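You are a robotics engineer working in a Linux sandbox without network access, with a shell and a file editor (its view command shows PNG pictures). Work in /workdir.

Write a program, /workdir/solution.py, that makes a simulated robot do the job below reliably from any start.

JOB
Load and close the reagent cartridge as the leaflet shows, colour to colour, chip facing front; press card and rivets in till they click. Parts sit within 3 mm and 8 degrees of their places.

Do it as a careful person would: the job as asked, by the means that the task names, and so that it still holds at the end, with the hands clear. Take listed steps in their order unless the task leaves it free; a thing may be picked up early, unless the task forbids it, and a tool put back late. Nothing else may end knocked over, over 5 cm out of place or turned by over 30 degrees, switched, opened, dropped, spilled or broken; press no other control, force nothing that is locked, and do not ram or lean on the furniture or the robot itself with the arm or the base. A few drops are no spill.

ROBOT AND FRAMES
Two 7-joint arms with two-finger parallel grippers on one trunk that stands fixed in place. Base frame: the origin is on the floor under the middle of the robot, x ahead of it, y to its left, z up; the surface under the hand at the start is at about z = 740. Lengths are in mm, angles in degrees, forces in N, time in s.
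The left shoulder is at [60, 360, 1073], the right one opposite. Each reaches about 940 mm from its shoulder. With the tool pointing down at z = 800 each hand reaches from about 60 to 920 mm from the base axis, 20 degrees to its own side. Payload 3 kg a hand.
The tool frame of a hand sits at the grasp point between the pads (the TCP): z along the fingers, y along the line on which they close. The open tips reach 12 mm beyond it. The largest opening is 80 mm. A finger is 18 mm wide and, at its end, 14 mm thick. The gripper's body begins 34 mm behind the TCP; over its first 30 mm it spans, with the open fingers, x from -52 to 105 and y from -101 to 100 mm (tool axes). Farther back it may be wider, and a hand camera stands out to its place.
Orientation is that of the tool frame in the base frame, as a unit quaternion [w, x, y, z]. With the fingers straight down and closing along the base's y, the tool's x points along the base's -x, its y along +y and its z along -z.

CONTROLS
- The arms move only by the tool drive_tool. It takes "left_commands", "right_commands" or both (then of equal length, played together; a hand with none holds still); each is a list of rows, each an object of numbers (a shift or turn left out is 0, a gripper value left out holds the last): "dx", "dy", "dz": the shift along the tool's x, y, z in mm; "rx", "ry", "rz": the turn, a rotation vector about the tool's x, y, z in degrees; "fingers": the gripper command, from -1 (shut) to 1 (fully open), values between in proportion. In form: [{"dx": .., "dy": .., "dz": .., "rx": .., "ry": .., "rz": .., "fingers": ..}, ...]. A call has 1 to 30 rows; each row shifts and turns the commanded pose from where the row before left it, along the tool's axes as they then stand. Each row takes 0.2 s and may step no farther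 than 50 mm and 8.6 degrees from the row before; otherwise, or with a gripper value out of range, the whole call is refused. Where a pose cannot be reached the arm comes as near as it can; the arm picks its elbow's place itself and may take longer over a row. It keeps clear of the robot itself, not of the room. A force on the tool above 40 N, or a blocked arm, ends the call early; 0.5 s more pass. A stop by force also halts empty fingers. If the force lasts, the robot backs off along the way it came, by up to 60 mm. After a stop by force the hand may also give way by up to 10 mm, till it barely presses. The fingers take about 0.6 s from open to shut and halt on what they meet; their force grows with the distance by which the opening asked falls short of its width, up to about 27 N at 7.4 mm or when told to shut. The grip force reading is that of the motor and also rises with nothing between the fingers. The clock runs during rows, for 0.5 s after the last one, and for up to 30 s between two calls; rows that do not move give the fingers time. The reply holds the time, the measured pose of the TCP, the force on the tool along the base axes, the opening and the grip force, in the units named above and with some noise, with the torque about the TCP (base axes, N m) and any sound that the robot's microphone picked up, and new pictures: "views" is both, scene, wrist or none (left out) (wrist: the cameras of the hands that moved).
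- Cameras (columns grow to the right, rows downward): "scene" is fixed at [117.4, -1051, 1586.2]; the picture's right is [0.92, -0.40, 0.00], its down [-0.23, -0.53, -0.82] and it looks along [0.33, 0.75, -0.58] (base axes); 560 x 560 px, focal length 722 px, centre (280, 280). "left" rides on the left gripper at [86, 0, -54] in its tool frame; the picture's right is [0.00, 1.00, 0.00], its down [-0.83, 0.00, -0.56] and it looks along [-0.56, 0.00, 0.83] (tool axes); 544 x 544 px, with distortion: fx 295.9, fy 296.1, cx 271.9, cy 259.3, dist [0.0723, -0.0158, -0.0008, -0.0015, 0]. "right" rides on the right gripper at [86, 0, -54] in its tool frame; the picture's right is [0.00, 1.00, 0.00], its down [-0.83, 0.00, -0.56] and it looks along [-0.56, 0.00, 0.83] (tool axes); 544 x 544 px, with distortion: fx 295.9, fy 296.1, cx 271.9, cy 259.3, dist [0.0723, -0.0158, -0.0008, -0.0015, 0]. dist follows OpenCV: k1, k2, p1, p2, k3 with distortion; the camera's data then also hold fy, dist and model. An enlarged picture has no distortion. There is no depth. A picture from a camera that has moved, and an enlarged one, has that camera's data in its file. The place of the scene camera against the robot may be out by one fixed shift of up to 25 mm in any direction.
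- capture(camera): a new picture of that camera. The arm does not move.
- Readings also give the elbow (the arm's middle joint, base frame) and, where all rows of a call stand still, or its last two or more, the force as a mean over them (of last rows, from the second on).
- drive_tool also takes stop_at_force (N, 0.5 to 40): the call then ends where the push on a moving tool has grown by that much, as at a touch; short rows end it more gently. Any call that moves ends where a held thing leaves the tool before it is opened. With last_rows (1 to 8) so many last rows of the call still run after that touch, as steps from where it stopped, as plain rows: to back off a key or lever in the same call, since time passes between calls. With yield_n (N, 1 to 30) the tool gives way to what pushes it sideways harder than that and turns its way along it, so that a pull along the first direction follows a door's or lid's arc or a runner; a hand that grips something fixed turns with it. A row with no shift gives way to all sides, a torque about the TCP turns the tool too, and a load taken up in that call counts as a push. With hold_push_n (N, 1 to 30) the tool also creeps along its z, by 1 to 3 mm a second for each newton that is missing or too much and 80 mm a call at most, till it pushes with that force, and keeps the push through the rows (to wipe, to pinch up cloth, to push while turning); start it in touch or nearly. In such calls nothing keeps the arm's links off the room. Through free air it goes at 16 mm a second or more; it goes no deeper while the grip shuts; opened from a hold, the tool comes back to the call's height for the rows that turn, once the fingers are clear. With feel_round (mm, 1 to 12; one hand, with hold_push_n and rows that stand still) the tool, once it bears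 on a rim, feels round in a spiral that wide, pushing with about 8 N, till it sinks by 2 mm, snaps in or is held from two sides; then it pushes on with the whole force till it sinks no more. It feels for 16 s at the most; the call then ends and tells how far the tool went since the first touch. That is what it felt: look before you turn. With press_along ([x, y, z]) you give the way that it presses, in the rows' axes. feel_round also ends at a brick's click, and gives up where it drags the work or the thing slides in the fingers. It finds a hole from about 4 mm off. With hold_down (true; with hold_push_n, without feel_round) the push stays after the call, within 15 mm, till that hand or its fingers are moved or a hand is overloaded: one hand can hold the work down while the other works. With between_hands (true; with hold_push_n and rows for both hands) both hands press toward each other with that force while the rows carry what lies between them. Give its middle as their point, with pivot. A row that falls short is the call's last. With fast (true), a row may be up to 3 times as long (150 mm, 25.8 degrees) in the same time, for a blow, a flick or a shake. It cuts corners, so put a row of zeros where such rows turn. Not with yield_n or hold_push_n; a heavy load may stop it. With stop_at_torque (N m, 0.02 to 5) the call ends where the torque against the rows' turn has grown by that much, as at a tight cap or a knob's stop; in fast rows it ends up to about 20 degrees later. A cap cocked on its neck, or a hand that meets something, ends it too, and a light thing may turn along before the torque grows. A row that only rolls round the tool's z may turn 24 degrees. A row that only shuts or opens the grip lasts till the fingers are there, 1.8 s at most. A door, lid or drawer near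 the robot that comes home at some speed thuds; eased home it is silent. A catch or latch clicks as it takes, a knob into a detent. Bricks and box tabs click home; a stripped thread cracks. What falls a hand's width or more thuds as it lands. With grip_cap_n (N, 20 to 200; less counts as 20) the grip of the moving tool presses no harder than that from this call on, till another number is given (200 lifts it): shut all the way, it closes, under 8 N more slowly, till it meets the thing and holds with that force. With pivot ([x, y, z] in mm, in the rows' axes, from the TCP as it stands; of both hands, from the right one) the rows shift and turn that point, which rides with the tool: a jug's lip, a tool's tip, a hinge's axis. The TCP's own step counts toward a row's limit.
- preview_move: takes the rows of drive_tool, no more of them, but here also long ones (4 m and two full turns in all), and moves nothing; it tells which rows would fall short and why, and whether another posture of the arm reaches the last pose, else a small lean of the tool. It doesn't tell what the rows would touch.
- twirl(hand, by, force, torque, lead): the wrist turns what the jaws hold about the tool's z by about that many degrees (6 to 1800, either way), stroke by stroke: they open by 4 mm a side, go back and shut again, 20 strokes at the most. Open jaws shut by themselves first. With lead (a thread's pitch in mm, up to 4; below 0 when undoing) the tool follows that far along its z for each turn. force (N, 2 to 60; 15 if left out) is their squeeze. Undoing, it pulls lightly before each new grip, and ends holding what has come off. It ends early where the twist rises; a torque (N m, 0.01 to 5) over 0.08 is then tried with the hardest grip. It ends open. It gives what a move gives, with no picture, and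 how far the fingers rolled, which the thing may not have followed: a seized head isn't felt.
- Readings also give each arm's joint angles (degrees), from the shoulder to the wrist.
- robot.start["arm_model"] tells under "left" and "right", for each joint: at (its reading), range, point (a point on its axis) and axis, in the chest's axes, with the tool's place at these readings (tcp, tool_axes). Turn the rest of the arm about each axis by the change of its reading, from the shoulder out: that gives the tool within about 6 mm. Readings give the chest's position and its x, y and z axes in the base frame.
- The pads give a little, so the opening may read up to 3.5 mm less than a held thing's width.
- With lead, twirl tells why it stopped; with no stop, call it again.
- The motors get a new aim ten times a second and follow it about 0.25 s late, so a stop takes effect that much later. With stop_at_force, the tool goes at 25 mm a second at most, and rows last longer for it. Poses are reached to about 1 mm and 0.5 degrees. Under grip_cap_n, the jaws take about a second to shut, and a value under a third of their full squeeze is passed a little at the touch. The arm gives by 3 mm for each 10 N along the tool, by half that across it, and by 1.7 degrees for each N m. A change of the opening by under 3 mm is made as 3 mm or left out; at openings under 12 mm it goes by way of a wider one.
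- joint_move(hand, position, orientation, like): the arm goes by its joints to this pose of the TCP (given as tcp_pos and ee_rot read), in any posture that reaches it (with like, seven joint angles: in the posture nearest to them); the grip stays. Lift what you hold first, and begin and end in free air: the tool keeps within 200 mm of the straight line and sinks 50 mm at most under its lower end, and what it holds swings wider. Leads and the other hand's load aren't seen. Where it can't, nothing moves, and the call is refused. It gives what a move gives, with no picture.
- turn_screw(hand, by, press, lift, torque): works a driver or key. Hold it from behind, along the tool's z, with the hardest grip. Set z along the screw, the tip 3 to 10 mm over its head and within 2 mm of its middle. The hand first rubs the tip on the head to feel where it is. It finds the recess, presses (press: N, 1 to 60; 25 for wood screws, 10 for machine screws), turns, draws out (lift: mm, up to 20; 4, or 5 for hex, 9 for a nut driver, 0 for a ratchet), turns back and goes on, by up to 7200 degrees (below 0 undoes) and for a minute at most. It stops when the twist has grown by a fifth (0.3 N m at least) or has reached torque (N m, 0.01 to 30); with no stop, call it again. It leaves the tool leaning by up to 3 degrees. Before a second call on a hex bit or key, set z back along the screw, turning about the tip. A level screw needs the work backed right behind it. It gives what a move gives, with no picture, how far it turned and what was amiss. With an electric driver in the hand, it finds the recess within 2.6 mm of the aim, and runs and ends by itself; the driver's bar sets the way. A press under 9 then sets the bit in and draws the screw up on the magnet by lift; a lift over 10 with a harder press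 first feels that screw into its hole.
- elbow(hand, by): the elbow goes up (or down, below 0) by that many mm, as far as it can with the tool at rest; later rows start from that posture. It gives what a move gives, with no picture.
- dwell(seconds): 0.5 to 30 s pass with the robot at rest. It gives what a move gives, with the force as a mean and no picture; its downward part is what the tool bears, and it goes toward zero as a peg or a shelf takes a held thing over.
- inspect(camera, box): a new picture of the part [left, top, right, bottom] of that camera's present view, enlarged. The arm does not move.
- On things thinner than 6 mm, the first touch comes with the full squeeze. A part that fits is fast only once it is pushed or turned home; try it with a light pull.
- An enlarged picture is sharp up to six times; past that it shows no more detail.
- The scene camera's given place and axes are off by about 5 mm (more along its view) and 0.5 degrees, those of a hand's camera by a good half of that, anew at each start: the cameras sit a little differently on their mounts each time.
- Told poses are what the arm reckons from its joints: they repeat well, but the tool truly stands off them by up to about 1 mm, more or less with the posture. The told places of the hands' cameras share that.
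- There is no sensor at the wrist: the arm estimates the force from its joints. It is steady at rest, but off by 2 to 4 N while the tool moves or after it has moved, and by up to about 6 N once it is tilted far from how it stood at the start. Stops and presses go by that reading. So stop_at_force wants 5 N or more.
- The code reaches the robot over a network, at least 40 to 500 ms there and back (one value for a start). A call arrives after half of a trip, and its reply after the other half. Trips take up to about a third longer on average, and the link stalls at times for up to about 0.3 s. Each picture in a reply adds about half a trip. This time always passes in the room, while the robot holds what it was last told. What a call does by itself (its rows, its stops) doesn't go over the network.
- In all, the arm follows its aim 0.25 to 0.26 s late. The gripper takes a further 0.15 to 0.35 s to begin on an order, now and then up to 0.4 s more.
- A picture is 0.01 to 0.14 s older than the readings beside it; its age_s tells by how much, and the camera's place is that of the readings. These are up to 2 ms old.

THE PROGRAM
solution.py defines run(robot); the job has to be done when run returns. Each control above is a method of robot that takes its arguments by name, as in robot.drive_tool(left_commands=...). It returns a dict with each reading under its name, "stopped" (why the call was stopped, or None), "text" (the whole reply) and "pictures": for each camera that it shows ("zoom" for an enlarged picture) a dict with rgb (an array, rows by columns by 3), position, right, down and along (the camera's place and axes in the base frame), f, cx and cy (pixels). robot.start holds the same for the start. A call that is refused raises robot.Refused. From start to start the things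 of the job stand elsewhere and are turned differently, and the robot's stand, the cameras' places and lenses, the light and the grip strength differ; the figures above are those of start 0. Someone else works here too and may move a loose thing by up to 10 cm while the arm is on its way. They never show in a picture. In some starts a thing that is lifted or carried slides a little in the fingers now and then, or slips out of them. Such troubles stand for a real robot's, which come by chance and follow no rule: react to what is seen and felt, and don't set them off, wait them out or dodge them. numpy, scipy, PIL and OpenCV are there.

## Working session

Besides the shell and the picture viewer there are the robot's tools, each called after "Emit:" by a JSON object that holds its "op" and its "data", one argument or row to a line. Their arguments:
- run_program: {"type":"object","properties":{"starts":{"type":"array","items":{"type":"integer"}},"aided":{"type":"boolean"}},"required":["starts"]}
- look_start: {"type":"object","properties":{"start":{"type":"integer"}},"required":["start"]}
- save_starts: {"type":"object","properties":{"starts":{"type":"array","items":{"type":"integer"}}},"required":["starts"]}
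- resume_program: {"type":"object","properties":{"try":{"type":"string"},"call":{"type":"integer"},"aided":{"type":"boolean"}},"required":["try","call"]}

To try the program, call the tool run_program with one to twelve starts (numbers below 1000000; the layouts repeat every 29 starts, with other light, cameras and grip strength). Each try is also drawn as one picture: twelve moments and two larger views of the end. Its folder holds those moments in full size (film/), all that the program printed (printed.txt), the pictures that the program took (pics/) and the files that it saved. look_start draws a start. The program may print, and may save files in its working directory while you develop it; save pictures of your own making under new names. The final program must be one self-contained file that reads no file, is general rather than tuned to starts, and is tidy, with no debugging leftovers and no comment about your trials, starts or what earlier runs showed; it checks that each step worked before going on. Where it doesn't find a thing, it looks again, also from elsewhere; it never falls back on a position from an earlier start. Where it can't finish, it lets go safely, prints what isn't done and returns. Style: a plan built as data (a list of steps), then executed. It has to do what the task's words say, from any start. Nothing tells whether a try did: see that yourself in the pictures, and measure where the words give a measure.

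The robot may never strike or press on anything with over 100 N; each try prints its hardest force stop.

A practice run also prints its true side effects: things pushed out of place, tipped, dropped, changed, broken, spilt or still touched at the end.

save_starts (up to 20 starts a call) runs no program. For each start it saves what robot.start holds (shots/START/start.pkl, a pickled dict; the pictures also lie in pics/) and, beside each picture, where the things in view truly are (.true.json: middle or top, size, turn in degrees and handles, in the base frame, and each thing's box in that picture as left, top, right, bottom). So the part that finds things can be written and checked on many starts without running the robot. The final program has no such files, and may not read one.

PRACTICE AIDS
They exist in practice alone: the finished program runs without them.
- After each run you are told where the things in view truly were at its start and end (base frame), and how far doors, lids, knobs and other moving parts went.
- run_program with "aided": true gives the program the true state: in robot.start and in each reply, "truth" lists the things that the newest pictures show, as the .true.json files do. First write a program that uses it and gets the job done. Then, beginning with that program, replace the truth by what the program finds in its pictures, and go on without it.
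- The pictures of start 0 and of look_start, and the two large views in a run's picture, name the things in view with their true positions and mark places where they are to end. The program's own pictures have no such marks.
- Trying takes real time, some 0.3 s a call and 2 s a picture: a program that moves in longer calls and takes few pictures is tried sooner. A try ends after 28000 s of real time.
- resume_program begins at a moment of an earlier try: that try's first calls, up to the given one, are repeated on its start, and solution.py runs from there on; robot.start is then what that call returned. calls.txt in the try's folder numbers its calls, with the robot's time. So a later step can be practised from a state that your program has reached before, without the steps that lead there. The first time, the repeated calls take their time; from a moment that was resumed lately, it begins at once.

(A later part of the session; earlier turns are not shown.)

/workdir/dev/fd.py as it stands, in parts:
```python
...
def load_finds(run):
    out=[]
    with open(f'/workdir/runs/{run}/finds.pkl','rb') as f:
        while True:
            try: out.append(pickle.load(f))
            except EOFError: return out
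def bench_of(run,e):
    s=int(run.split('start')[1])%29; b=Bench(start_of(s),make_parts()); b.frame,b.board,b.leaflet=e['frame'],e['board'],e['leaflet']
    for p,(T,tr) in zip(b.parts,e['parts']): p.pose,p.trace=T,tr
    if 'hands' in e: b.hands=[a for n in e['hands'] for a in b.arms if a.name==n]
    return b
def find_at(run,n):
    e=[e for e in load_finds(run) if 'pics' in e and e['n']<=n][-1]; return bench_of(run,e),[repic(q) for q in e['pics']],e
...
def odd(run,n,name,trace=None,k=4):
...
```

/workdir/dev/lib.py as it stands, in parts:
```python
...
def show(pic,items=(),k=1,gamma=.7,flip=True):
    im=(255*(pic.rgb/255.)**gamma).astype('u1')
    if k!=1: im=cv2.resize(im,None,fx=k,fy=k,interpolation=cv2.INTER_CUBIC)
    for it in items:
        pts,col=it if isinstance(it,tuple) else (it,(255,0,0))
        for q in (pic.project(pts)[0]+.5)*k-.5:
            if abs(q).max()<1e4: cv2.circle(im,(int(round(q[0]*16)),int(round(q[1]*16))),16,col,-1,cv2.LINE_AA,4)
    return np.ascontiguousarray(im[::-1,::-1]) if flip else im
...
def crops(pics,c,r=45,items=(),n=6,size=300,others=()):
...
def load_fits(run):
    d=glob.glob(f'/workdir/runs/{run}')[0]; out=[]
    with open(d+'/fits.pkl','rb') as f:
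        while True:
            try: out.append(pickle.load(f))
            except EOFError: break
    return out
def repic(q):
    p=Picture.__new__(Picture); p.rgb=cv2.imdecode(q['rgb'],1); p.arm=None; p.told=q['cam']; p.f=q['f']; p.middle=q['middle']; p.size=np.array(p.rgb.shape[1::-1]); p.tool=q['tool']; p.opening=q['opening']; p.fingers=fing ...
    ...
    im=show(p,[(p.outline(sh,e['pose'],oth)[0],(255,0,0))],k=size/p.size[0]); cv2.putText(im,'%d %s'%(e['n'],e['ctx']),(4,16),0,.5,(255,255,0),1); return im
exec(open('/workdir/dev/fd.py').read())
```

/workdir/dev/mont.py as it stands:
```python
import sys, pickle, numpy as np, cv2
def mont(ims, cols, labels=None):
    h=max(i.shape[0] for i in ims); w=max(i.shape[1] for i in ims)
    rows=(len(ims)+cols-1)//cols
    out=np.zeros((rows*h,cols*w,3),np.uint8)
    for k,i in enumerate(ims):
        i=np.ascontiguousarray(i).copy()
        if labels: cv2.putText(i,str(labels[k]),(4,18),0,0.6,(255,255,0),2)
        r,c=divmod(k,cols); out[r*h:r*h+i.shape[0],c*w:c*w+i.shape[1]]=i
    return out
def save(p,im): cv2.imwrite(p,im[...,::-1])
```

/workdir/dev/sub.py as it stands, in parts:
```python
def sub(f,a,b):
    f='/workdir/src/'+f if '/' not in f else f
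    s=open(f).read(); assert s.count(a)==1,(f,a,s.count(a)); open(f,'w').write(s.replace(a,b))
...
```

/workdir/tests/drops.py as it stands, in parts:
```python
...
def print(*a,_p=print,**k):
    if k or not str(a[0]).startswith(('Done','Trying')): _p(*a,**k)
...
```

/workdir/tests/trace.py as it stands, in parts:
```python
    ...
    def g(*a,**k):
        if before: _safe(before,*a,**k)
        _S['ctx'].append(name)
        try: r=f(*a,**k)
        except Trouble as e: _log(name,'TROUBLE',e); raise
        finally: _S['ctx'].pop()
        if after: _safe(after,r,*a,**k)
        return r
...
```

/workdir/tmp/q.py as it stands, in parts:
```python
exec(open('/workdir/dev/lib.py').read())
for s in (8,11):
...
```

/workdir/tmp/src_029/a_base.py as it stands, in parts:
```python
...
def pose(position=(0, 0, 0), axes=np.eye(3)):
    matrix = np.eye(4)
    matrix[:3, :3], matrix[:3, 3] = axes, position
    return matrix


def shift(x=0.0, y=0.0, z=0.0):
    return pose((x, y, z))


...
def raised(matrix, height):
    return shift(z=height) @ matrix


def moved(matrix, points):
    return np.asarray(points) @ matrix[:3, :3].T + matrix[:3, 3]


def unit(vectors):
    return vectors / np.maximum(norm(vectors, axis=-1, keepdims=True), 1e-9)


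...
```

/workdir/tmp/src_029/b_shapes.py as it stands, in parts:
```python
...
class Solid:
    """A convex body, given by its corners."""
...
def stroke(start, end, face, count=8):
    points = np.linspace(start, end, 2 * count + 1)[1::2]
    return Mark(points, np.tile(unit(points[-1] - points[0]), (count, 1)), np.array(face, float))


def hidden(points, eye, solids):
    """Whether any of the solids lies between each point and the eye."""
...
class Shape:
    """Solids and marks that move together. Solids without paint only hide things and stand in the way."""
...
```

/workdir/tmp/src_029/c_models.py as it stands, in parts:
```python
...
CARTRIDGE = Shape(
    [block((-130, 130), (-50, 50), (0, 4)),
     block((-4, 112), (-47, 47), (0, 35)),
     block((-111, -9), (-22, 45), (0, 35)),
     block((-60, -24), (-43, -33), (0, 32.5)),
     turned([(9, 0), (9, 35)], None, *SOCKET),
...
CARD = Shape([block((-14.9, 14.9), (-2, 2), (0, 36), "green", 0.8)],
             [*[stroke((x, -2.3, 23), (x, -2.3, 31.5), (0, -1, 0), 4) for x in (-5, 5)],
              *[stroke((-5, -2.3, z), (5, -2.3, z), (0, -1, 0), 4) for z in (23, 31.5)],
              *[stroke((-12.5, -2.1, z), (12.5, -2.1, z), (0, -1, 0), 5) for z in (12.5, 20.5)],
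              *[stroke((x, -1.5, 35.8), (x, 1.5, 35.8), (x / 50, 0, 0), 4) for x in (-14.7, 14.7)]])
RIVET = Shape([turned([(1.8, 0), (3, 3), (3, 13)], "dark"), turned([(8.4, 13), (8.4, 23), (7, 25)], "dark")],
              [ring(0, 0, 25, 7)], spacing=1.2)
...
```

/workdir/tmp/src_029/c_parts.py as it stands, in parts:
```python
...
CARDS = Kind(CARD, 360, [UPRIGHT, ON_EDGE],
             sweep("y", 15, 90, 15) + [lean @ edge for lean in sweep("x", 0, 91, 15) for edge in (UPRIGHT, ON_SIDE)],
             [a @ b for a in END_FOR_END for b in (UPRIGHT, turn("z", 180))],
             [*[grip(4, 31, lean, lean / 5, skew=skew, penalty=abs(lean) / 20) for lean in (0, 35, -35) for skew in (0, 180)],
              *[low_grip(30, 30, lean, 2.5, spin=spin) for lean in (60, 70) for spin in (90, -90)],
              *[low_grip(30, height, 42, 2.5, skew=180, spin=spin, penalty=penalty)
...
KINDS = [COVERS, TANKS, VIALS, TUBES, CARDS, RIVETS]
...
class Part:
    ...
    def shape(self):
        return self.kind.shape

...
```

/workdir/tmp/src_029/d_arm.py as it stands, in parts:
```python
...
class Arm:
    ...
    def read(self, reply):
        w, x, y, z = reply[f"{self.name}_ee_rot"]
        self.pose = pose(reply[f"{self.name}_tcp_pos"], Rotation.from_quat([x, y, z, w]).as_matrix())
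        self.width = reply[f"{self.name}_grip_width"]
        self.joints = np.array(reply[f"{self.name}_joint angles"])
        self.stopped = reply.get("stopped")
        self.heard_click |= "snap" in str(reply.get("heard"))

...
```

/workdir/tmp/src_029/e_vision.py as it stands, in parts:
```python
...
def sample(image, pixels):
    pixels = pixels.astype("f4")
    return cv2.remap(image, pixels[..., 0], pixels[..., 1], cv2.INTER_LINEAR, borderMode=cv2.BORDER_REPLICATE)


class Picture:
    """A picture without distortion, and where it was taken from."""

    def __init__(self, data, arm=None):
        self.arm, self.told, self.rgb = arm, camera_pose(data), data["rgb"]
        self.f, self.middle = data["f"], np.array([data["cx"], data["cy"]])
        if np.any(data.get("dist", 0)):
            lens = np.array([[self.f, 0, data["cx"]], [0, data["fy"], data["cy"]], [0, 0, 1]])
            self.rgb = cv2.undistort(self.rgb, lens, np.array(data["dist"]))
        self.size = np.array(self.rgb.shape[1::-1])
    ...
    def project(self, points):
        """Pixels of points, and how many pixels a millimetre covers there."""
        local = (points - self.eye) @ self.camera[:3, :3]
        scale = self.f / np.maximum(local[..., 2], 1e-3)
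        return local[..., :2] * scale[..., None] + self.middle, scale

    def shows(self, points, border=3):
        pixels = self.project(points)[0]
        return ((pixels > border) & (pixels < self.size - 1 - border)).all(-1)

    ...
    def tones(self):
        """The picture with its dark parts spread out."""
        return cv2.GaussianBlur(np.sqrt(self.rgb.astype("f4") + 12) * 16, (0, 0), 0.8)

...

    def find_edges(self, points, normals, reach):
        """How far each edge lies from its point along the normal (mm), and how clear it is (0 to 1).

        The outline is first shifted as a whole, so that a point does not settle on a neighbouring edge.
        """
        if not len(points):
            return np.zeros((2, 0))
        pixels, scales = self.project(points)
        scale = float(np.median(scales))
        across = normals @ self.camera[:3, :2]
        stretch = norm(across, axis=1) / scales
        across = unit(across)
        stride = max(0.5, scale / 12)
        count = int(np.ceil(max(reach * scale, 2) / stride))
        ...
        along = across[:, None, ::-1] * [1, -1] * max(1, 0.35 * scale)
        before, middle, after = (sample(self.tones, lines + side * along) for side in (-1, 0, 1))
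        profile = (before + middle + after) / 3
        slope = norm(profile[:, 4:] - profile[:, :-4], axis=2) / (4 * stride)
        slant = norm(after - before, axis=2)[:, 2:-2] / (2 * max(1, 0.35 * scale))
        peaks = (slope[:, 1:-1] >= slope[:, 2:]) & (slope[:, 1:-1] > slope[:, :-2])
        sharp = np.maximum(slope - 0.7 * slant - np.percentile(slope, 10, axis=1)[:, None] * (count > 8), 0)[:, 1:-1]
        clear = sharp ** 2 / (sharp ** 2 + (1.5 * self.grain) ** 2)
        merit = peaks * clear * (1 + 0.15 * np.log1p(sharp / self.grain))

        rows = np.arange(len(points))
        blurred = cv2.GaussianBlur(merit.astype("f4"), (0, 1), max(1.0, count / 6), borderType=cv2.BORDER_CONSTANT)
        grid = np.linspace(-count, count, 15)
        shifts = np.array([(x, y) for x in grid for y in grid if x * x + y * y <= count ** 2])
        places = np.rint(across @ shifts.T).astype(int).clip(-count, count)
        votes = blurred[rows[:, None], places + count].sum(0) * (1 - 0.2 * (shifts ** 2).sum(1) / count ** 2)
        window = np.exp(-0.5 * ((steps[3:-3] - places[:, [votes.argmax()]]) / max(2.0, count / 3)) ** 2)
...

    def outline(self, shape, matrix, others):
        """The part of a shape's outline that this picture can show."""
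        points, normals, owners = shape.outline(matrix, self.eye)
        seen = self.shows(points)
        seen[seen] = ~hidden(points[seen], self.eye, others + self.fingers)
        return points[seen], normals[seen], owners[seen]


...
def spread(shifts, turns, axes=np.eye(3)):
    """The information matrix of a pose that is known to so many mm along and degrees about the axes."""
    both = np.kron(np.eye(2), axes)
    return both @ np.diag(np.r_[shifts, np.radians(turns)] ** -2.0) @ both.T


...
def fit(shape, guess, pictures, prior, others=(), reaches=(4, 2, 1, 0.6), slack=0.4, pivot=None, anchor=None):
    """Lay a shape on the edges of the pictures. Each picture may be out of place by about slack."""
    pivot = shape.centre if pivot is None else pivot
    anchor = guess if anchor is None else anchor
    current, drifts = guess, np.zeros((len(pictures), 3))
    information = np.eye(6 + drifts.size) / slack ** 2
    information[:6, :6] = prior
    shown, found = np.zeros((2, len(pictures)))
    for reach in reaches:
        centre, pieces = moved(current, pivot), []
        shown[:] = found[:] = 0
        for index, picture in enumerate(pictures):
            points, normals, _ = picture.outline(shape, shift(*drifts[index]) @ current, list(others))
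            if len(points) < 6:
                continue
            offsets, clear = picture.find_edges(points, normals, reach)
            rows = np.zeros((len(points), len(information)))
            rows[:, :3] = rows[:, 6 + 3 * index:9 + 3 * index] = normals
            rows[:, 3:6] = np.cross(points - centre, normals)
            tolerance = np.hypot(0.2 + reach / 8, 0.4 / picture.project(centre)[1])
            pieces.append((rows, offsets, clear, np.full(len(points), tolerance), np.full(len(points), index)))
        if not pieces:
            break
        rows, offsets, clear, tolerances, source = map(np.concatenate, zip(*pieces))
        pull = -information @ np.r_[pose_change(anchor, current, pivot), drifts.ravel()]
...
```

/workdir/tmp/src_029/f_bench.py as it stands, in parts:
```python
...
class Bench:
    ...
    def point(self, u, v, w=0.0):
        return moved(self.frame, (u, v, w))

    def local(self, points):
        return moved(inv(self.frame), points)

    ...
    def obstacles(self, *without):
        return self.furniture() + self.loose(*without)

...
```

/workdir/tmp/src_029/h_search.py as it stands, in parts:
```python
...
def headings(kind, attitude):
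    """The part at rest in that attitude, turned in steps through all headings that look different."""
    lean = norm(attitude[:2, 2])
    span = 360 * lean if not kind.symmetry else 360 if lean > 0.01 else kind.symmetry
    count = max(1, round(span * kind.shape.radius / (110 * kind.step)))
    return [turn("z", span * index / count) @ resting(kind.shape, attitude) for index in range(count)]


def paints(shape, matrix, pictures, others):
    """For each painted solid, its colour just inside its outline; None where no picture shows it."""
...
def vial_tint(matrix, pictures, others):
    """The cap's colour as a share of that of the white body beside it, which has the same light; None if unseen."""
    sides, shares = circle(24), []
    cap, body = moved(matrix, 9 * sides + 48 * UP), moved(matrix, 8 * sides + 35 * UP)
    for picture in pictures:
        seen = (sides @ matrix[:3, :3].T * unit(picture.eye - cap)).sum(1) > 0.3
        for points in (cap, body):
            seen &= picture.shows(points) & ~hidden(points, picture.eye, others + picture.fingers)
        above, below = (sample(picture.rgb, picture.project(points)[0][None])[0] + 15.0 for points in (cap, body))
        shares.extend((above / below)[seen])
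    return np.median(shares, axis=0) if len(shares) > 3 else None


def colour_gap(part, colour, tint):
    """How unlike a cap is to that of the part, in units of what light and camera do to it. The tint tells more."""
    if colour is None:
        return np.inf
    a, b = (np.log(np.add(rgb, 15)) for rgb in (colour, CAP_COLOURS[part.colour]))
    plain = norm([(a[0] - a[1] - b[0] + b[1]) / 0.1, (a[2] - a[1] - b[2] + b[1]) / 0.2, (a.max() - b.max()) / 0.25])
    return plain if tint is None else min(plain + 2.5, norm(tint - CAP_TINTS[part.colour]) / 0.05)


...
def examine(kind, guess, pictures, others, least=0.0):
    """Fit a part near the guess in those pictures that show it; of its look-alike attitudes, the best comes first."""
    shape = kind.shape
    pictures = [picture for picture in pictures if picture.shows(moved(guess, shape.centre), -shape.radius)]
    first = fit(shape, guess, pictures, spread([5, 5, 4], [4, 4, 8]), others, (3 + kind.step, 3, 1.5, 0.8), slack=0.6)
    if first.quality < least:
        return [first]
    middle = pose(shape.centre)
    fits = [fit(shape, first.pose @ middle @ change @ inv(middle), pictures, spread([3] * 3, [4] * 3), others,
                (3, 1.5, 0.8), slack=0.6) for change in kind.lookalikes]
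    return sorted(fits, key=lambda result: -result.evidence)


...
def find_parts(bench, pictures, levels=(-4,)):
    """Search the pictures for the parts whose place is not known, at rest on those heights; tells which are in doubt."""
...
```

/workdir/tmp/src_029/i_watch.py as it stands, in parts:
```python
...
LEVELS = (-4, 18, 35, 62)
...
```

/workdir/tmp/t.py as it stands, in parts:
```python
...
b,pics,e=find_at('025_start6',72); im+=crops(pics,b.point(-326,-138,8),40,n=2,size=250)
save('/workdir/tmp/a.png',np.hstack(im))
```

```bash
cd /workdir && export OMP_NUM_THREADS=1 OPENBLAS_NUM_THREADS=1; cat > tmp/e.py <<'E'
exec(open('/workdir/dev/sub.py').read())
sub('h_search.py','''    span = 360 * lean if not kind.symmetry else 360 if lean > 0.01 else kind.symmetry
    count = max(1, round(span * kind.shape.radius / (110 * kind.step)))
''','''    span = 360 if lean > 0.01 else kind.symmetry
    count = max(1, round(span * kind.shape.radius * (1 if kind.symmetry else lean) / (110 * kind.step)))
''')
sub('e_vision.py','''class Picture:
''','''def greenness(tones):
    """About 0.25 on the card, and 0 or less on what is grey, teal or golden."""
    return 1 - tones[..., ::2].max(-1) / tones[..., 1]


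class Picture:
''')
sub('e_vision.py','''    def find_edges(self, points, normals, reach):''','''    def find_edges(self, points, normals, reach, green=False):''')
sub('e_vision.py','''does not settle on a neighbouring edge.
''','''does not settle on a neighbouring edge.
        At the points that are marked as green, only an edge at which green ends counts.
''')
sub('e_vision.py','''        merit = peaks * clear''','''        clear[green] *= np.clip((greenness(profile[:, :-6]) - greenness(profile[:, 6:])) / 0.05 - 0.5, 0, 1)[green]
        merit = peaks * clear''')
sub('e_vision.py','''            points, normals, _ = picture.outline(shape, shift(*drifts[index]) @ current, list(others))''','''            points, normals, owners = picture.outline(shape, shift(*drifts[index]) @ current, list(others))''')
sub('e_vision.py','''picture.find_edges(points, normals, reach)
            rows = np.zeros((len(points), len(information)))''','''picture.find_edges(points, normals, reach, np.isin(owners, green))
            rows = np.zeros((len(points), len(information)))''')
sub('e_vision.py','''    shown, found = np.zeros((2, len(pictures)))
''','''    shown, found = np.zeros((2, len(pictures)))
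    green = [index for index, solid in enumerate(shape.solids) if solid.paint == "green"]
''')
sub('c_models.py','''             [*[stroke((x, -2.3, 23), (x, -2.3, 31.5), (0, -1, 0), 4) for x in (-5, 5)],
              *[stroke((-5, -2.3, z), (5, -2.3, z), (0, -1, 0), 4) for z in (23, 31.5)],
              *[stroke((-12.5, -2.1, z), (12.5, -2.1, z), (0, -1, 0), 5) for z in (12.5, 20.5)],
              *[stroke((x, -1.5, 35.8), (x, 1.5, 35.8), (x / 50, 0, 0), 4) for x in (-14.7, 14.7)]])
''','''             [stroke((x, -1.5, 35.8), (x, 1.5, 35.8), (x / 50, 0, 0), 4) for x in (-14.7, 14.7)])
CHIP_AND_PADS = [*itertools.product((-3, 0, 3), [-2], (25.5, 27.5, 29.5)), *[(x, -2, 14.5) for x in range(-10, 11, 5)]]
''')
sub('h_search.py','''def colour_gap(''','''def chip_evidence(matrix, pictures, others):
    """What speaks for the card's being this way round: it is not green where its chip and its pads should show."""
    points, total = moved(matrix, CHIP_AND_PADS), 0.0
    for picture in pictures:
        seen = picture.sees(points, others) & (unit(points - picture.eye) @ matrix[:3, 1] > 0.25)
        green = greenness(sample(picture.tones, picture.project(points)[0][None])[0])
        total += 2 * np.clip(2 - green / 0.06, -1, 1)[seen].sum()
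    return total


def colour_gap(''')
sub('h_search.py','''        for points in (cap, body):
            seen &= picture.shows(points) & ~hidden(points, picture.eye, others + picture.fingers)
''','''        seen &= picture.sees(cap, others) & picture.sees(body, others)
''')
sub('e_vision.py','''    def outline(self, shape, matrix, others):''','''    def sees(self, points, others):
        """Whether each point is in the picture, and hidden neither by the solids nor by the hand."""
        seen = self.shows(points)
        seen[seen] = ~hidden(points[seen], self.eye, others + self.fingers)
        return seen

    def outline(self, shape, matrix, others):''')
sub('e_vision.py','''        seen = self.shows(points)
        seen[seen] = ~hidden(points[seen], self.eye, others + self.fingers)
        return points[seen]''','''        seen = self.sees(points, others)
        return points[seen]''')
sub('h_search.py','''    return sorted(fits, key=lambda result: -result.evidence)''','''    if kind is CARDS:
        for result in fits:
            result.evidence += chip_evidence(result.pose, pictures, others)
    return sorted(fits, key=lambda result: -result.evidence)''')
E
python3 tmp/e.py; sed -n 60,100p dev/lib.py; cat > tmp/v.py <<'E'
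exec(open('/workdir/dev/lib.py').read()); exec(open('/workdir/dev/fd.py').read())
im=odd('029_start37',389,'brown vial')
# greenness of the card in all recorded fits
import collections
for f in sorted(glob.glob('runs/02[3-9]_*/fits.pkl')):
    run=f.split('/')[1]; g=[]
    for e in load_fits(run):
        if e['shape']=='CARD':
            p=repic(e['pics'][0]); c=paints(CARD,e['pose'],[p],[])[0]
            if c is not None: g.append(greenness(np.sqrt(c+12.)))
    if g: print(run[:3]+run[9:],'%.2f-%.2f'%(min(g),max(g)),end='; ')
E
python3 tmp/v.py
```

```text
    return im
def load_parts(s):
    b,P=load_cal(s); b.parts=make_parts()
    for p,T in zip(b.parts,pickle.load(open(f'/workdir/tmp/parts{s}.pkl','rb'))): p.pose=T
    return b,P
def load_fits(run):
    d=glob.glob(f'/workdir/runs/{run}')[0]; out=[]
    with open(d+'/fits.pkl','rb') as f:
        while True:
            try: out.append(pickle.load(f))
            except EOFError: break
    return out
def repic(q):
    p=Picture.__new__(Picture); p.rgb=cv2.imdecode(q['rgb'],1); p.arm=None; p.told=q['cam']; p.f=q['f']; p.middle=q['middle']; p.size=np.array(p.rgb.shape[1::-1]); p.tool=q['tool']; p.opening=q['opening']; p.fingers=fingers(p.tool,p.opening); return p
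def fit_view(e,size=480,k=0):
    p=repic(e['pics'][k]); sh=globals()[e['shape']]; oth=[Solid(c,None,a) for c,a in e['others']]
    im=show(p,[(p.outline(sh,e['pose'],oth)[0],(255,0,0))],k=size/p.size[0]); cv2.putText(im,'%d %s'%(e['n'],e['ctx']),(4,16),0,.5,(255,255,0),1); return im
exec(open('/workdir/dev/fd.py').read())
029_start37 389 brown vial 4 30+0s [(0.83, [129.0, -8.0, 26.0], 140)] -> [129.  -8.  26.] true [array([130.,  -8.,  26.])]
0231 0.16-0.18; 02311 0.17-0.18; 02314 0.15-0.18; 02318 0.00-0.15; 02320 0.13-0.22; 0234 0.18-0.20; 0235 0.18-0.19; 0238 0.19-0.20; 02512 -0.02-0.31; 02513 0.16-0.18; 02517 0.18-0.19; 02521 -0.01-0.18; 02522 0.01-0.22; 02526 0.04-0.23; 0253 0.13-0.23; 0256 -0.08-0.15; 02627 0.16-0.20; 02715 0.23-0.23; 02724 0.18-0.20; 02734 0.15-0.19; 02745 0.21-0.22; 02757 0.21-0.24; 02765 0.15-0.17; 02819 0.06-0.18; 02825 0.17-0.21; 02837 0.17-0.20; 02838 0.18-0.23; 02839 0.20-0.28; 02852 0.17-0.19; 02919 -0.01-0.20; 02930 0.08-0.22; 02933 0.04-0.28; 02937 0.14-0.20; 02943 0.06-0.25; 02986 0.22-0.22; 
```

```bash
cd /workdir && export OMP_NUM_THREADS=1 OPENBLAS_NUM_THREADS=1; cat > tmp/e.py <<'E'
exec(open('/workdir/dev/sub.py').read())
sub('h_search.py','np.clip(2 - green / 0.06, -1, 1)','np.clip((0.08 - green) / 0.05, -1, 1)')
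sub('e_vision.py','About 0.25 on the card','About 0.2 on the card')
E
python3 tmp/e.py; cat > dev/cardfind.py <<'E'
"re-run every recorded search for the card"
exec(open('/workdir/dev/lib.py').read())
KINDS[:]=[CARDS]; ims=[]
for f in sorted(glob.glob('runs/0[23][0-9]_*/finds.pkl')):
    run=f.split('/')[1]; seen=[]
    if len(sys.argv)>1 and not any(a in run for a in sys.argv[1:]): continue
    for e in load_finds(run):
        if 'pics' not in e or e['parts'][11][0] is not None or e['parts'][11][1] is None or len(e['pics'])!=2 or e['n']>900: continue
        b=bench_of(run,e); p=b.parts[11]; pics=[repic(q) for q in e['pics']]
        tr=[x[1] for T in e.get('truth',[]) for x in T[1] if 'card' in x[0]]
        if not tr or any(norm(np.subtract(tr[0],s))<2 for s in seen): continue
        seen.append(tr[0]); d=find_parts(b,pics,LEVELS); n=sum(q.shows(np.array(tr[0]),10) for q in pics)
        s='NONE' if p.pose is None else 'err %.1f front %s up %s ev %s'%(norm(p.middle-tr[0]),(-p.pose[:3,1]@b.frame[:3,:3]).round(1),(p.pose[:3,2]@b.frame[:3,:3]).round(1),[(round(x.evidence),round(x.quality,2)) for x in examine(CARDS,p.pose,pics,b.obstacles(p))][:3])
        print(len(ims),run[:3]+run[9:],e['n'],b.local(tr[0]).round(),n,s.replace('  ',' ').replace('-0. ','0 '))
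        im=crops(pics,tr[0],32,[(CARD,p.pose)] if p.pose is not None else [],n=1,size=140)[0].copy(); cv2.putText(im,str(len(ims)),(3,14),0,.5,(255,255,0),1); ims.append(im)
ims+=[0*ims[0]]*(-len(ims)%9)
cv2.imwrite('tmp/a.png',np.vstack([np.hstack(ims[i:i+9]) for i in range(0,len(ims),9)])[...,::-1])
E
time python3 dev/cardfind.py
```

```text
0 02512 289 [-250.  -38.    1.] 2 err 0.8 front [ 0. 0 1.] up [-0.1 1.  0. ] ev [(90, 0.67), (39, 0.67), (38, 0.67)]
1 02512 347 [-283.    4.    1.] 2 err 2.2 front [ 0. 0 1.] up [-0.8 0.6 0. ] ev [(67, 0.51), (15, 0.54), (13, 0.52)]
2 02512 368 [-40. -38.  43.] 2 err 10.2 front [0. 1. 0.] up [0 0 1.] ev [(7, 0.5), (7, 0.49), (-2, 0.5)]
3 02513 757 [-264.  -94.   18.] 2 err 0.7 front [ 0. -1.  0.1] up [0. 0.1 1. ] ev [(76, 0.82), (27, 0.83), (26, 0.83)]
4 02521 385 [-266.  -32.    3.] 2 err 1.7 front [0 0. 1.] up [-0.7 0.7 0 ] ev [(88, 0.63), (32, 0.62), (31, 0.62)]
5 02521 405 [-41. -38.  44.] 2 err 6.5 front [ 0. -1. -0.] up [-0.1 0. -1. ] ev [(13, 0.61), (13, 0.6), (11, 0.62)]
6 02522 394 [-240.  -83.   15.] 2 err 4.1 front [0 1. 0.] up [ 0. 0 1.] ev [(14, 0.64), (14, 0.63), (12, 0.65)]
7 02522 412 [-216.  -74.    2.] 2 err 1.2 front [0 0 1.] up [-0.2 1.  0. ] ev [(97, 0.69), (40, 0.68), (39, 0.67)]
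8 02522 481 [-242.  -60.    2.] 2 err 1.1 front [-0.1 0  1. ] up [-0.2 1.  0. ] ev [(111, 0.78), (54, 0.78), (53, 0.78)]
9 02522 503 [-259.   20.    2.] 2 err 0.6 front [0 0. 1.] up [-1.  0.1 0 ] ev [(105, 0.75), (51, 0.76), (50, 0.75)]
10 02522 518 [-286.   11.    2.] 2 err 1.3 front [0 0. 1.] up [-1.  0.1 0 ] ev [(105, 0.74), (51, 0.76), (49, 0.74)]
11 02522 533 [-333.   15.    2.] 2 NONE
12 02522 557 [-41. -39.  43.] 2 err 9.1 front [0 1. 0.] up [0 0. -1.] ev [(6, 0.46), (5, 0.46), (-1, 0.51)]
13 02526 276 [-264. -125.    2.] 2 err 3.1 front [0 0. -1.] up [0. 1. 0.] ev [(48, 0.74), (47, 0.73), (-6, 0.74)]
14 02526 317 [263.  39.   2.] 2 err 2.2 front [0 0. -1.] up [-1. -0.3 0. ] ev [(41, 0.69), (40, 0.68), (18, 0.67)]
15 02526 339 [-42. -36.  48.] 2 err 10.5 front [0. 1. 0.] up [ 0. 0. -1.] ev [(11, 0.59), (10, 0.56), (0, 0.56)]
16 0253 433 [-238.  -62.    1.] 2 err 1.3 front [0 0 1.] up [-1. -0.1 0 ] ev [(97, 0.7), (44, 0.72), (43, 0.71)]
17 0253 454 [-440. -199.   -7.] 2 NONE
18 0253 498 [-399. -199.   -7.] 2 NONE
19 0253 512 [-393. -213.   -7.] 2 NONE
20 0253 526 [-391. -198.   -7.] 2 NONE
21 0253 540 [-397. -183.   -7.] 2 NONE
22 0253 555 [-408. -172.   -7.] 2 NONE
23 0253 569 [-423. -171.   -7.] 2 NONE
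24 0253 583 [-390. -205.   -7.] 2 NONE
25 0253 598 [-380. -216.   -7.] 2 NONE
26 0253 612 [-381. -200.   -7.] 2 NONE
27 0253 626 [-379. -185.   -7.] 2 NONE
28 0253 640 [-389. -175.   -7.] 2 NONE
29 0253 655 [-366. -199.   -7.] 2 NONE
30 0253 669 [-366. -184.   -7.] 2 NONE
31 0253 683 [-402. -218.   -7.] 2 NONE
32 0253 698 [-402. -203.   -7.] 2 NONE
33 0256 326 [-266. -107.    8.] 2 err 3.5 front [ 0. 0 1.] up [0 1. 0.] ev [(38, 0.57), (17, 0.57), (15, 0.55)]
34 0256 377 [ -33. -179.    6.] 2 err 1.3 front [0 0 1.] up [1. 0.2 0. ] ev [(74, 0.52), (18, 0.52), (17, 0.51)]
35 0256 403 [ -44. -204.    4.] 2 err 2.0 front [ 0. -0.1 1. ] up [ 1.  0.1 0 ] ev [(71, 0.53), (21, 0.56), (19, 0.55)]
36 0256 417 [ -56. -204.    4.] 2 NONE
37 0256 454 [-42. -38.  43.] 2 err 6.7 front [0 1. -0.] up [ 0. 0 -1.] ev [(14, 0.64), (13, 0.61), (11, 0.63)]
38 02819 515 [-266.  -96.   22.] 2 NONE
39 02825 292 [-265.  -94.   17.] 2 err 1.4 front [ 0. 1. -0.] up [0 0. 1.] ev [(22, 0.76), (21, 0.77), (21, 0.77)]
40 02837 871 [-264.  -94.   18.] 2 err 0.8 front [0. 1. 0.] up [ 0. 0. -1.] ev [(24, 0.81), (23, 0.8), (23, 0.79)]
41 02837 900 [-267.  -92.   22.] 2 NONE
42 02838 459 [-229. -111.   17.] 2 err 1.2 front [0 -1. 0.] up [0 0 -1.] ev [(13, 0.58), (11, 0.56), (11, 0.56)]
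43 02839 302 [-106.  -84.   18.] 2 err 0.6 front [ 0. -1. 0.] up [0 0. 1.] ev [(24, 0.64), (24, 0.64), (23, 0.64)]
44 02839 326 [-43. -38.  44.] 2 err 9.6 front [0 1. 0.] up [ 0. 0 1.] ev [(11, 0.6), (10, 0.57), (3, 0.61)]
45 02919 442 [-43. -60.   5.] 2 err 1.3 front [-0.1 -0.1 1. ] up [0  1.  0.1] ev [(76, 0.55), (21, 0.56), (20, 0.55)]
46 02919 526 [-301.   20.    2.] 2 err 0.8 front [ 0. 0 1.] up [ 1.  0.1 0 ] ev [(90, 0.63), (35, 0.64), (34, 0.63)]
47 02919 553 [-43. -39.  44.] 2 err 9.1 front [0. 1. 0.] up [0 0 1.] ev [(13, 0.52), (11, 0.5), (-3, 0.5)]
48 02930 394 [-146.  -79.    1.] 2 err 3.2 front [0 0. -1.] up [-0.3 -1. 0 ] ev [(52, 0.78), (52, 0.78), (2, 0.78)]
49 02930 423 [-147.  -74.    1.] 1 NONE
50 02930 453 [-171.  -49.    1.] 2 err 1.0 front [ 0. 0 -1.] up [0.3 0.9 0. ] ev [(33, 0.71), (28, 0.69), (5, 0.68)]
51 02930 625 [-168.  -62.    1.] 2 err 2.4 front [ 0. 0. -1.] up [-0.3 -0.9 0 ] ev [(41, 0.69), (39, 0.68), (9, 0.69)]
52 02933 486 [-64. -67.   5.] 2 err 1.1 front [ 0. -0.1 1. ] up [0  1.  0.1] ev [(92, 0.65), (35, 0.64), (34, 0.64)]
53 02933 515 [-60. -68.   5.] 2 NONE
54 02933 529 [-54. -74.   3.] 2 err 1.0 front [0 -0.1 1. ] up [0. 1. 0.1] ev [(104, 0.74), (48, 0.74), (46, 0.73)]
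55 02933 552 [-441. -200.   -5.] 2 NONE
56 02933 578 [-42. -39.  44.] 2 err 8.8 front [0 1. -0.] up [0. 0. 1.] ev [(12, 0.59), (11, 0.58), (2, 0.57)]
57 02937 503 [-47. -38.  42.] 2 NONE
58 02937 552 [-41. -38.  44.] 2 NONE
59 02943 366 [-105. -130.    6.] 2 NONE
60 02943 546 [-42. -39.  46.] 2 err 21.6 front [0. 1. 0.] up [0 0. -1.] ev [(11, 0.62), (11, 0.61), (10, 0.59)]
61 02943 591 [-155.  -45.    6.] 1 NONE
62 02943 629 [-163.  -40.    2.] 2 err 0.8 front [ 0. 0 -1.] up [-0.2 -1.  0. ] ev [(37, 0.69), (36, 0.69), (-10, 0.69)]
63 02943 653 [-42. -38.  38.] 2 err 9.3 front [0 1. -0.] up [0. 0. 1.] ev [(9, 0.56), (8, 0.54), (8, 0.54)]
64 02943 674 [-42. -38.  43.] 2 NONE
65 02986 309 [-24. -57.   6.] 2 NONE
real	2m24.476s
user	2m22.928s
sys	0m1.478s
```

View /workdir/tmp/a.png

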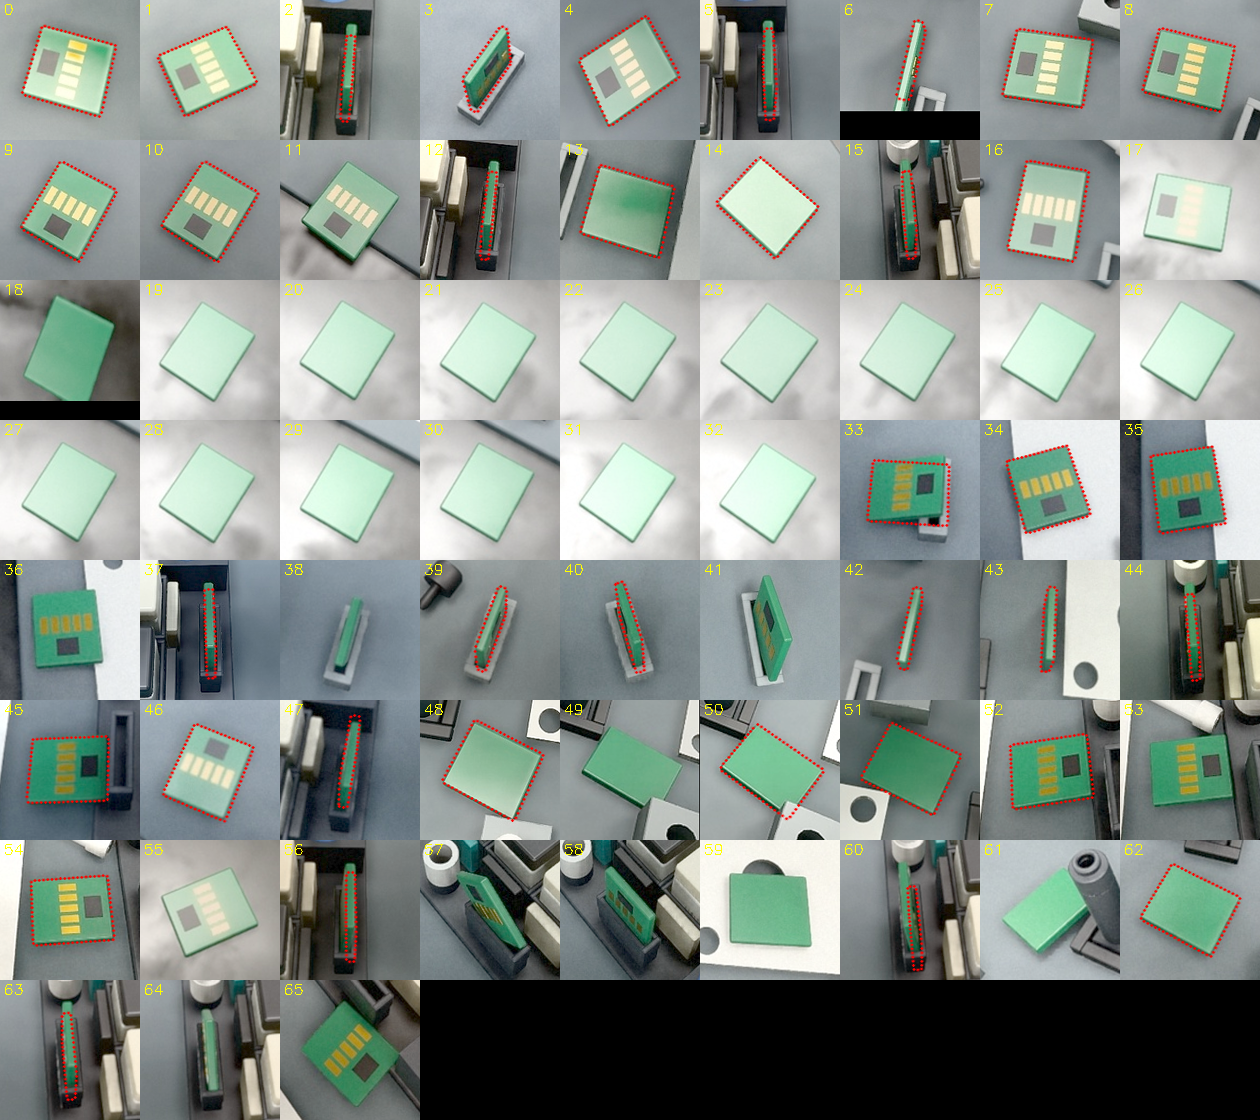

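```bash
cd /workdir && export OMP_NUM_THREADS=1 OPENBLAS_NUM_THREADS=1; grep -n "_pp" tests/trace.py | head -2 | cut -c1-250; cat > tmp/v.py <<'E'
exec(open('/workdir/dev/lib.py').read())
rows=[]
for run,n in (('029_start33',578),('029_start37',552)):
    b,pics,e=find_at(run,n); t=[x[1] for x in e['truth'][-1][1] if 'card' in x[0]][0]
    T=pose(t,b.frame[:3,:3])@shift(z=-18); oth=b.obstacles()
    for dz in (0,-3,-6,-9):
        r=examine(CARDS,raised(T,dz),pics,oth); print(dz,[(round(x.evidence),x.found.round(2),x.shown.round(2),(b.local(moved(x.pose,CARD.centre))-b.local(t)).round(1)) for x in r[:2]])
    rows.append(np.hstack(crops(pics,t,32,[(CARD,T)],n=2,size=310,others=oth)))
cv2.imwrite('tmp/a.png',np.hstack(rows)[...,::-1])
E
python3 tmp/v.py
```

```text
46:def _pp(p): return dict(rgb=cv2.imencode('.jpg',p.rgb,[1,95])[1],told=p.told,f=p.f,middle=p.middle,cam=p.camera,tool=p.tool,opening=p.opening,arm=p.arm.name)
56:        if c!='inspect_seats' or shape is CARTRIDGE: _pk.dump(dict(n=_S['n'],ctx=c,shape=_names[id(shape)],guess=guess,pose=r.pose,pics=[_pp(p) for p in pictures],others=[(o.corners,o.axes) for o in others if norm(o.centre-guess[:3,3])<o.radius+15
0 [(12, array([0.49, 0.81]), array([0.5 , 0.53]), array([-0.5, -0.7, -8.4])), (10, array([0.45, 0.78]), array([0.52, 0.52]), array([-0.6, -0.8, -8.4]))]
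-3 [(13, array([0.48, 0.86]), array([0.5 , 0.52]), array([-0.6, -0.8, -8.6])), (10, array([0.45, 0.78]), array([0.52, 0.52]), array([-0.6, -0.7, -8.7]))]
-6 [(12, array([0.5, 0.8]), array([0.5 , 0.54]), array([-0.6, -0.7, -8.8])), (11, array([0.48, 0.8 ]), array([0.5 , 0.52]), array([-0.6, -0.7, -8.9]))]
-9 [(12, array([0.5, 0.8]), array([0.5 , 0.54]), array([-0.6, -0.7, -9. ])), (11, array([0.48, 0.81]), array([0.5 , 0.51]), array([-0.6, -0.6, -9.1]))]
0 [(0, array([0.22, 0.58]), array([0.6 , 0.64]), array([-0.6,  0.4,  2.7])), (0, array([0.25, 0.54]), array([0.62, 0.62]), array([-0.3,  0.4,  2.2]))]
-3 [(0, array([0.29, 0.53]), array([0.62, 0.62]), array([-0.4,  0.4,  1.8])), (0, array([0.24, 0.56]), array([0.62, 0.64]), array([-0.5,  0.4,  2.2]))]
-6 [(-2, array([0.22, 0.52]), array([0.61, 0.62]), array([-0.5,  0.4,  0.7])), (-2, array([0.24, 0.49]), array([0.61, 0.6 ]), array([-0.5,  0.4,  0.2]))]
-9 [(-4, array([0.21, 0.43]), array([0.55, 0.57]), array([-2.2,  1.1, -4. ])), (-5, array([0.19, 0.41]), array([0.57, 0.6 ]), array([-1.3,  0.9, -3.7]))]
```

View /workdir/tmp/a.png

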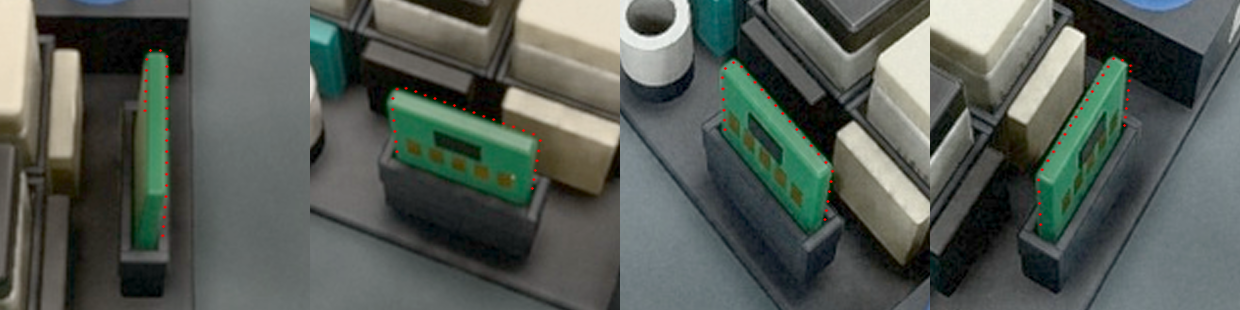

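```bash
cd /workdir && export OMP_NUM_THREADS=1 OPENBLAS_NUM_THREADS=1; cat > tmp/v.py <<'E'
exec(open('/workdir/dev/lib.py').read())
def rim(a,c): return Shape([],[*[stroke((x,-c,0),(x,c,0),(0,0,1),6) for x in (-a,a)],*[stroke((-a,y,0),(a,y,0),(0,0,1),14) for y in (-c,c)]])
b,pics,e=find_at('029_start43',390)
best=[]
for a in (17,17.5,18,18.5):
  for c in (4,4.5,5,5.5):
    for h in (38,42):
        r=fit(rim(a,c),b.frame@shift(-42,-38,h),pics,spread([2,2,4],[.1,.1,1]),slack=.2); best.append((round(r.quality,2),a,c,b.local(r.pose[:3,3]).round(1).tolist()))
best.sort(reverse=True); print(best[:4])
q,a,c,P=best[0]
ims=[]
full=Shape([Solid(s.corners,'any',s.axes) for s in CARTRIDGE.solids])
ims=crops(pics,b.point(-60,-30,25),62,[(full,b.frame),(rim(a,c),b.frame@shift(*P))],n=3,size=420)
cv2.imwrite('tmp/a.png',np.hstack(ims)[...,::-1])
E
python3 tmp/v.py; grep -h -A9 "MOVE chip card" runs/027_start{15,24,34}/trace.txt | grep "lower\|push_in" | cut -c1-150
```

```text
 255    lower True err [ 0.3 -0.3  2.9] w 3.5
 256    . ['push_in'] {'hold_push_n': 16.0} [-42.8 -37.4  53.8] F [-4.8, 3.0, 13.2] w 3.5 snap 
 292    lower True err [-0.2 -0.1  1.2] w 3.5
 293    . ['push_in'] {'hold_push_n': 16.0} [-42.2 -37.3  53.4] F [-7.2, 6.1, 15.4] w 3.5 snap 
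 272    . ['lower'] {} [-41.9 -36.8  63. ] F [-1.5, 0.2, -0.7] w 3.6  the force on the tool changed by as much
 272    lower True err [1.1 0.5 3.7] w 3.6
 273    . ['push_in'] {'hold_push_n': 16.0} [-41.9 -36.7  62.8] F [-4.6, 1.7, 14.9] w 3.6  
 274    . ['push_in'] {'hold_push_n': 24.0} [-41.9 -36.4  62.8] F [-7.8, 3.9, 24.0] w 3.6  
 275    . ['push_in'] {'hold_push_n': 30.0} [-41.5 -37.5  51.8] F [-4.7, -2.6, 16.1] w 4.0 snap Traceback (most recent call last):
  File "/workdir/tmp/v.py", line 8, in <module>
    r=fit(rim(a,c),b.frame@shift(-42,-38,h),pics,spread([2,2,4],[.1,.1,1]),slack=.2); best.append((round(r.quality,2),a,c,b.local(r.pose[:3,3]).round(1).tolist()))
  File "/workdir/src/e_vision.py", line 153, in fit
    pivot = shape.centre if pivot is None else pivot
            ^^^^^^^^^^^^
    val = self.func(instance)
  File "/workdir/src/b_shapes.py", line 158, in centre
    return (self.corners.min(0) + self.corners.max(0)) / 2
            ^^^^^^^^^^^^
    val = self.func(instance)
  File "/workdir/src/b_shapes.py", line 154, in corners
    return np.concatenate([solid.corners for solid in self.solids])
           ~~~~~~~~~~~~~~^^^^^^^^^^^^^^^^^^^^^^^^^^^^^^^^^^^^^^^^^^
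ValueError: need at least one array to concatenate
```

View /workdir/tmp/a.png

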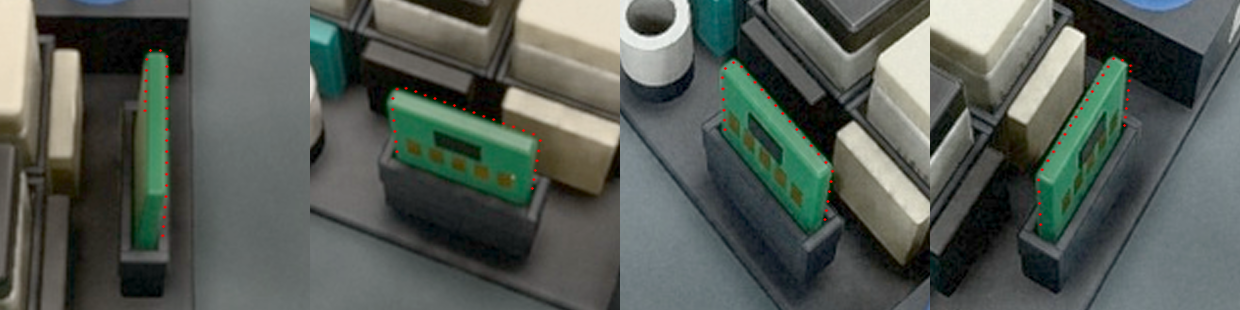

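```bash
cd /workdir && export OMP_NUM_THREADS=1 OPENBLAS_NUM_THREADS=1; sed -i 's/slack=.2);/slack=.2,pivot=np.zeros(3));/; s/for h in (38,42)/for h in (24,28,32,36,40)/' tmp/v.py; python3 tmp/v.py
```

```text
[(0.82, 18, 5, [-41.6, -37.1, 30.9]), (0.82, 18, 5, [-41.6, -37.1, 30.8]), (0.82, 18, 5, [-41.6, -37.1, 30.8]), (0.82, 18, 5, [-41.6, -37.2, 31.0])]
```

View /workdir/tmp/a.png

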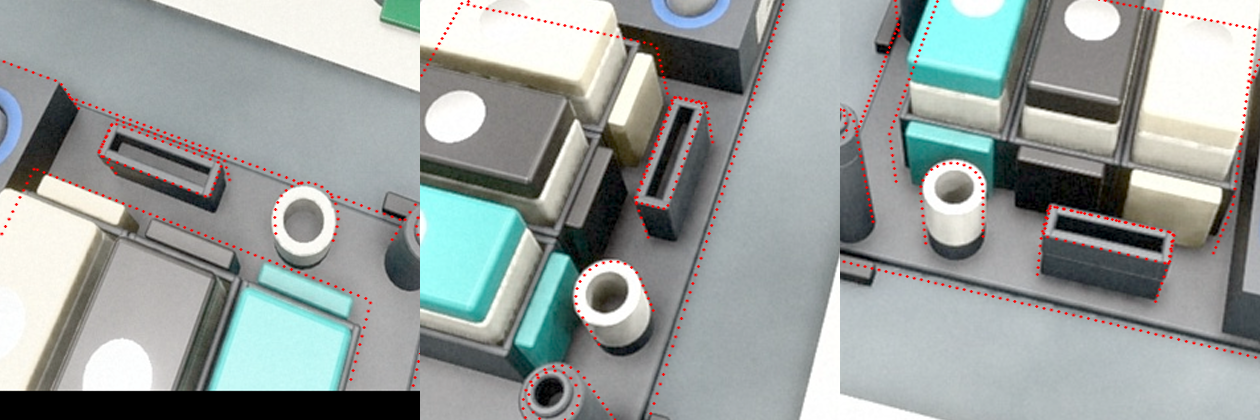

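```bash
cd /workdir && for f in runs/01[6-9]_*/trace.txt runs/02*/trace.txt; do awk -v d=$f '/ MOVE /{on=($3=="chip" && /SEAT/); g=$8; s=""} on&&/\[.lower.\]|\[.push_in.\]/{ match($0,/\[ *-4[0-9.]* +-[0-9.]+ +[0-9.]+ *\]/); t=substr($0,RSTART,RLENGTH); gsub(/\]/,"",t); n=split(t,a," "); o=/feel_round/?"R":/push_in/?"P":/hold_push/?"p":"t"; s=s" "o a[n] (/snap/?"!":"")} on&&/lower (True|False)/{ $1="";$2="";$4=""; s=s $0} on&&/misfit/{sub(/runs\//,"",d); sub(/.trace.txt/,"",d); print d,"g"g,s; on=0}' $f; done | sed 's/  */ /g' | cut -c1-150
```

```text
016_start0 g1 R55.9 True [-3.5 0.8 -2.1] w 3.7 P51.8!
016_start1 g0 t64.7 R54.2! True [-0.5 -0. -4.7] w 3.4 P54.3 P54.2 P50.7
016_start2 g1 True [-0.1 0.2 0.9] w 3.5 P53.9!
023_start1 g0 True [0.2 0.4 0.9] w 3.4 P53.5!
023_start11 g0 True [-0.5 0.2 1.6] w 3.2 P54.8!
023_start14 g0 t66.1 p60. True [-0.8 0.2 2.7] w 3.5 P54.3!
023_start20 g0 t83.8 False [-0.9 0.7 52.3] w 0.0 P68.3!
023_start4 g1 True [-0.1 0.4 1.1] w 3.4 P53.9!
023_start5 g0 True [-0.1 -0.1 1.9] w 3.4 P54.!
023_start8 g1 t65.1 p64.8 R54.8! True [-0.1 -0.6 -3.8] w 3.4
025_start12 g3 True [-0.1 -0.3 1.6] w 28.9
025_start13 g0 t64.2 p58.1 True [-0.1 0.7 -0.2] w 3.5 P53.9!
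025_start17 g0 True [0.4 0.1 1.4] w 3.5 P53.6!
025_start21 g3 t61.7 p57.2 True [-0.2 0.1 0.7] w 28.9
025_start22 g3 True [-0.1 0.6 2.6] w 29.0
025_start26 g2 True [0.2 1. 1.6] w 28.9
025_start26 g1 True [-0.8 0. 1.5] w 3.6 P52.4!
025_start6 g3 True [-0.4 0.1 2.2] w 29.0
026_start27 g1 t65.4 p65.1 R58.4 True [ 0.3 0.3 -0.1] w 3.6 P54.7!
027_start15 g0 True [ 0.3 -0.3 2.9] w 3.5 P53.8!
027_start24 g0 True [-0.2 -0.1 1.2] w 3.5 P53.4!
027_start34 g0 t63. True [1.1 0.5 3.7] w 3.6 P62.8 P62.8 P51.8!
027_start45 g1 True [0.3 0. 1.5] w 3.7 P54.9!
027_start57 g1 True [-0.2 0.1 1.4] w 3.6 P54.5!
027_start65 g0 True [-0.3 0.7 3.3] w 3.6 P54.9!
028_start19 g0 t63.8 True [0.7 0.9 3.2] w 3.9 P53.9 P49.2 P49.2
028_start25 g0 t63.5 p58.7 True [-0.1 -0. 1.6] w 3.5 P53.5!
028_start38 g1 t64.1 p58.5 True [-0.5 0.5 0. ] w 3.5 P54.1!
028_start39 g9 True [-0.3 -0.7 1.8] w 29.1
028_start52 g0 True [0.9 0.1 2.4] w 3.3 P53.1!
029_start19 g11 True [0.2 0.5 1.9] w 29.0
029_start33 g11 t64.3 p58.3 True [-0. 0.4 0.8] w 29.0
029_start37 g2 True [-0.2 0.5 1.2] w 4.0
029_start43 g10 True [-0.3 -0.1 2.5] w 29.0
029_start43 g1 t62.5 p62.3 True [-0.5 0.3 3.9] w 3.5
029_start43 g12 True [ 0.6 0. -0.3] w 29.0
029_start43 g0 t62.1 True [-0.7 1.1 3.8] w 3.5
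```

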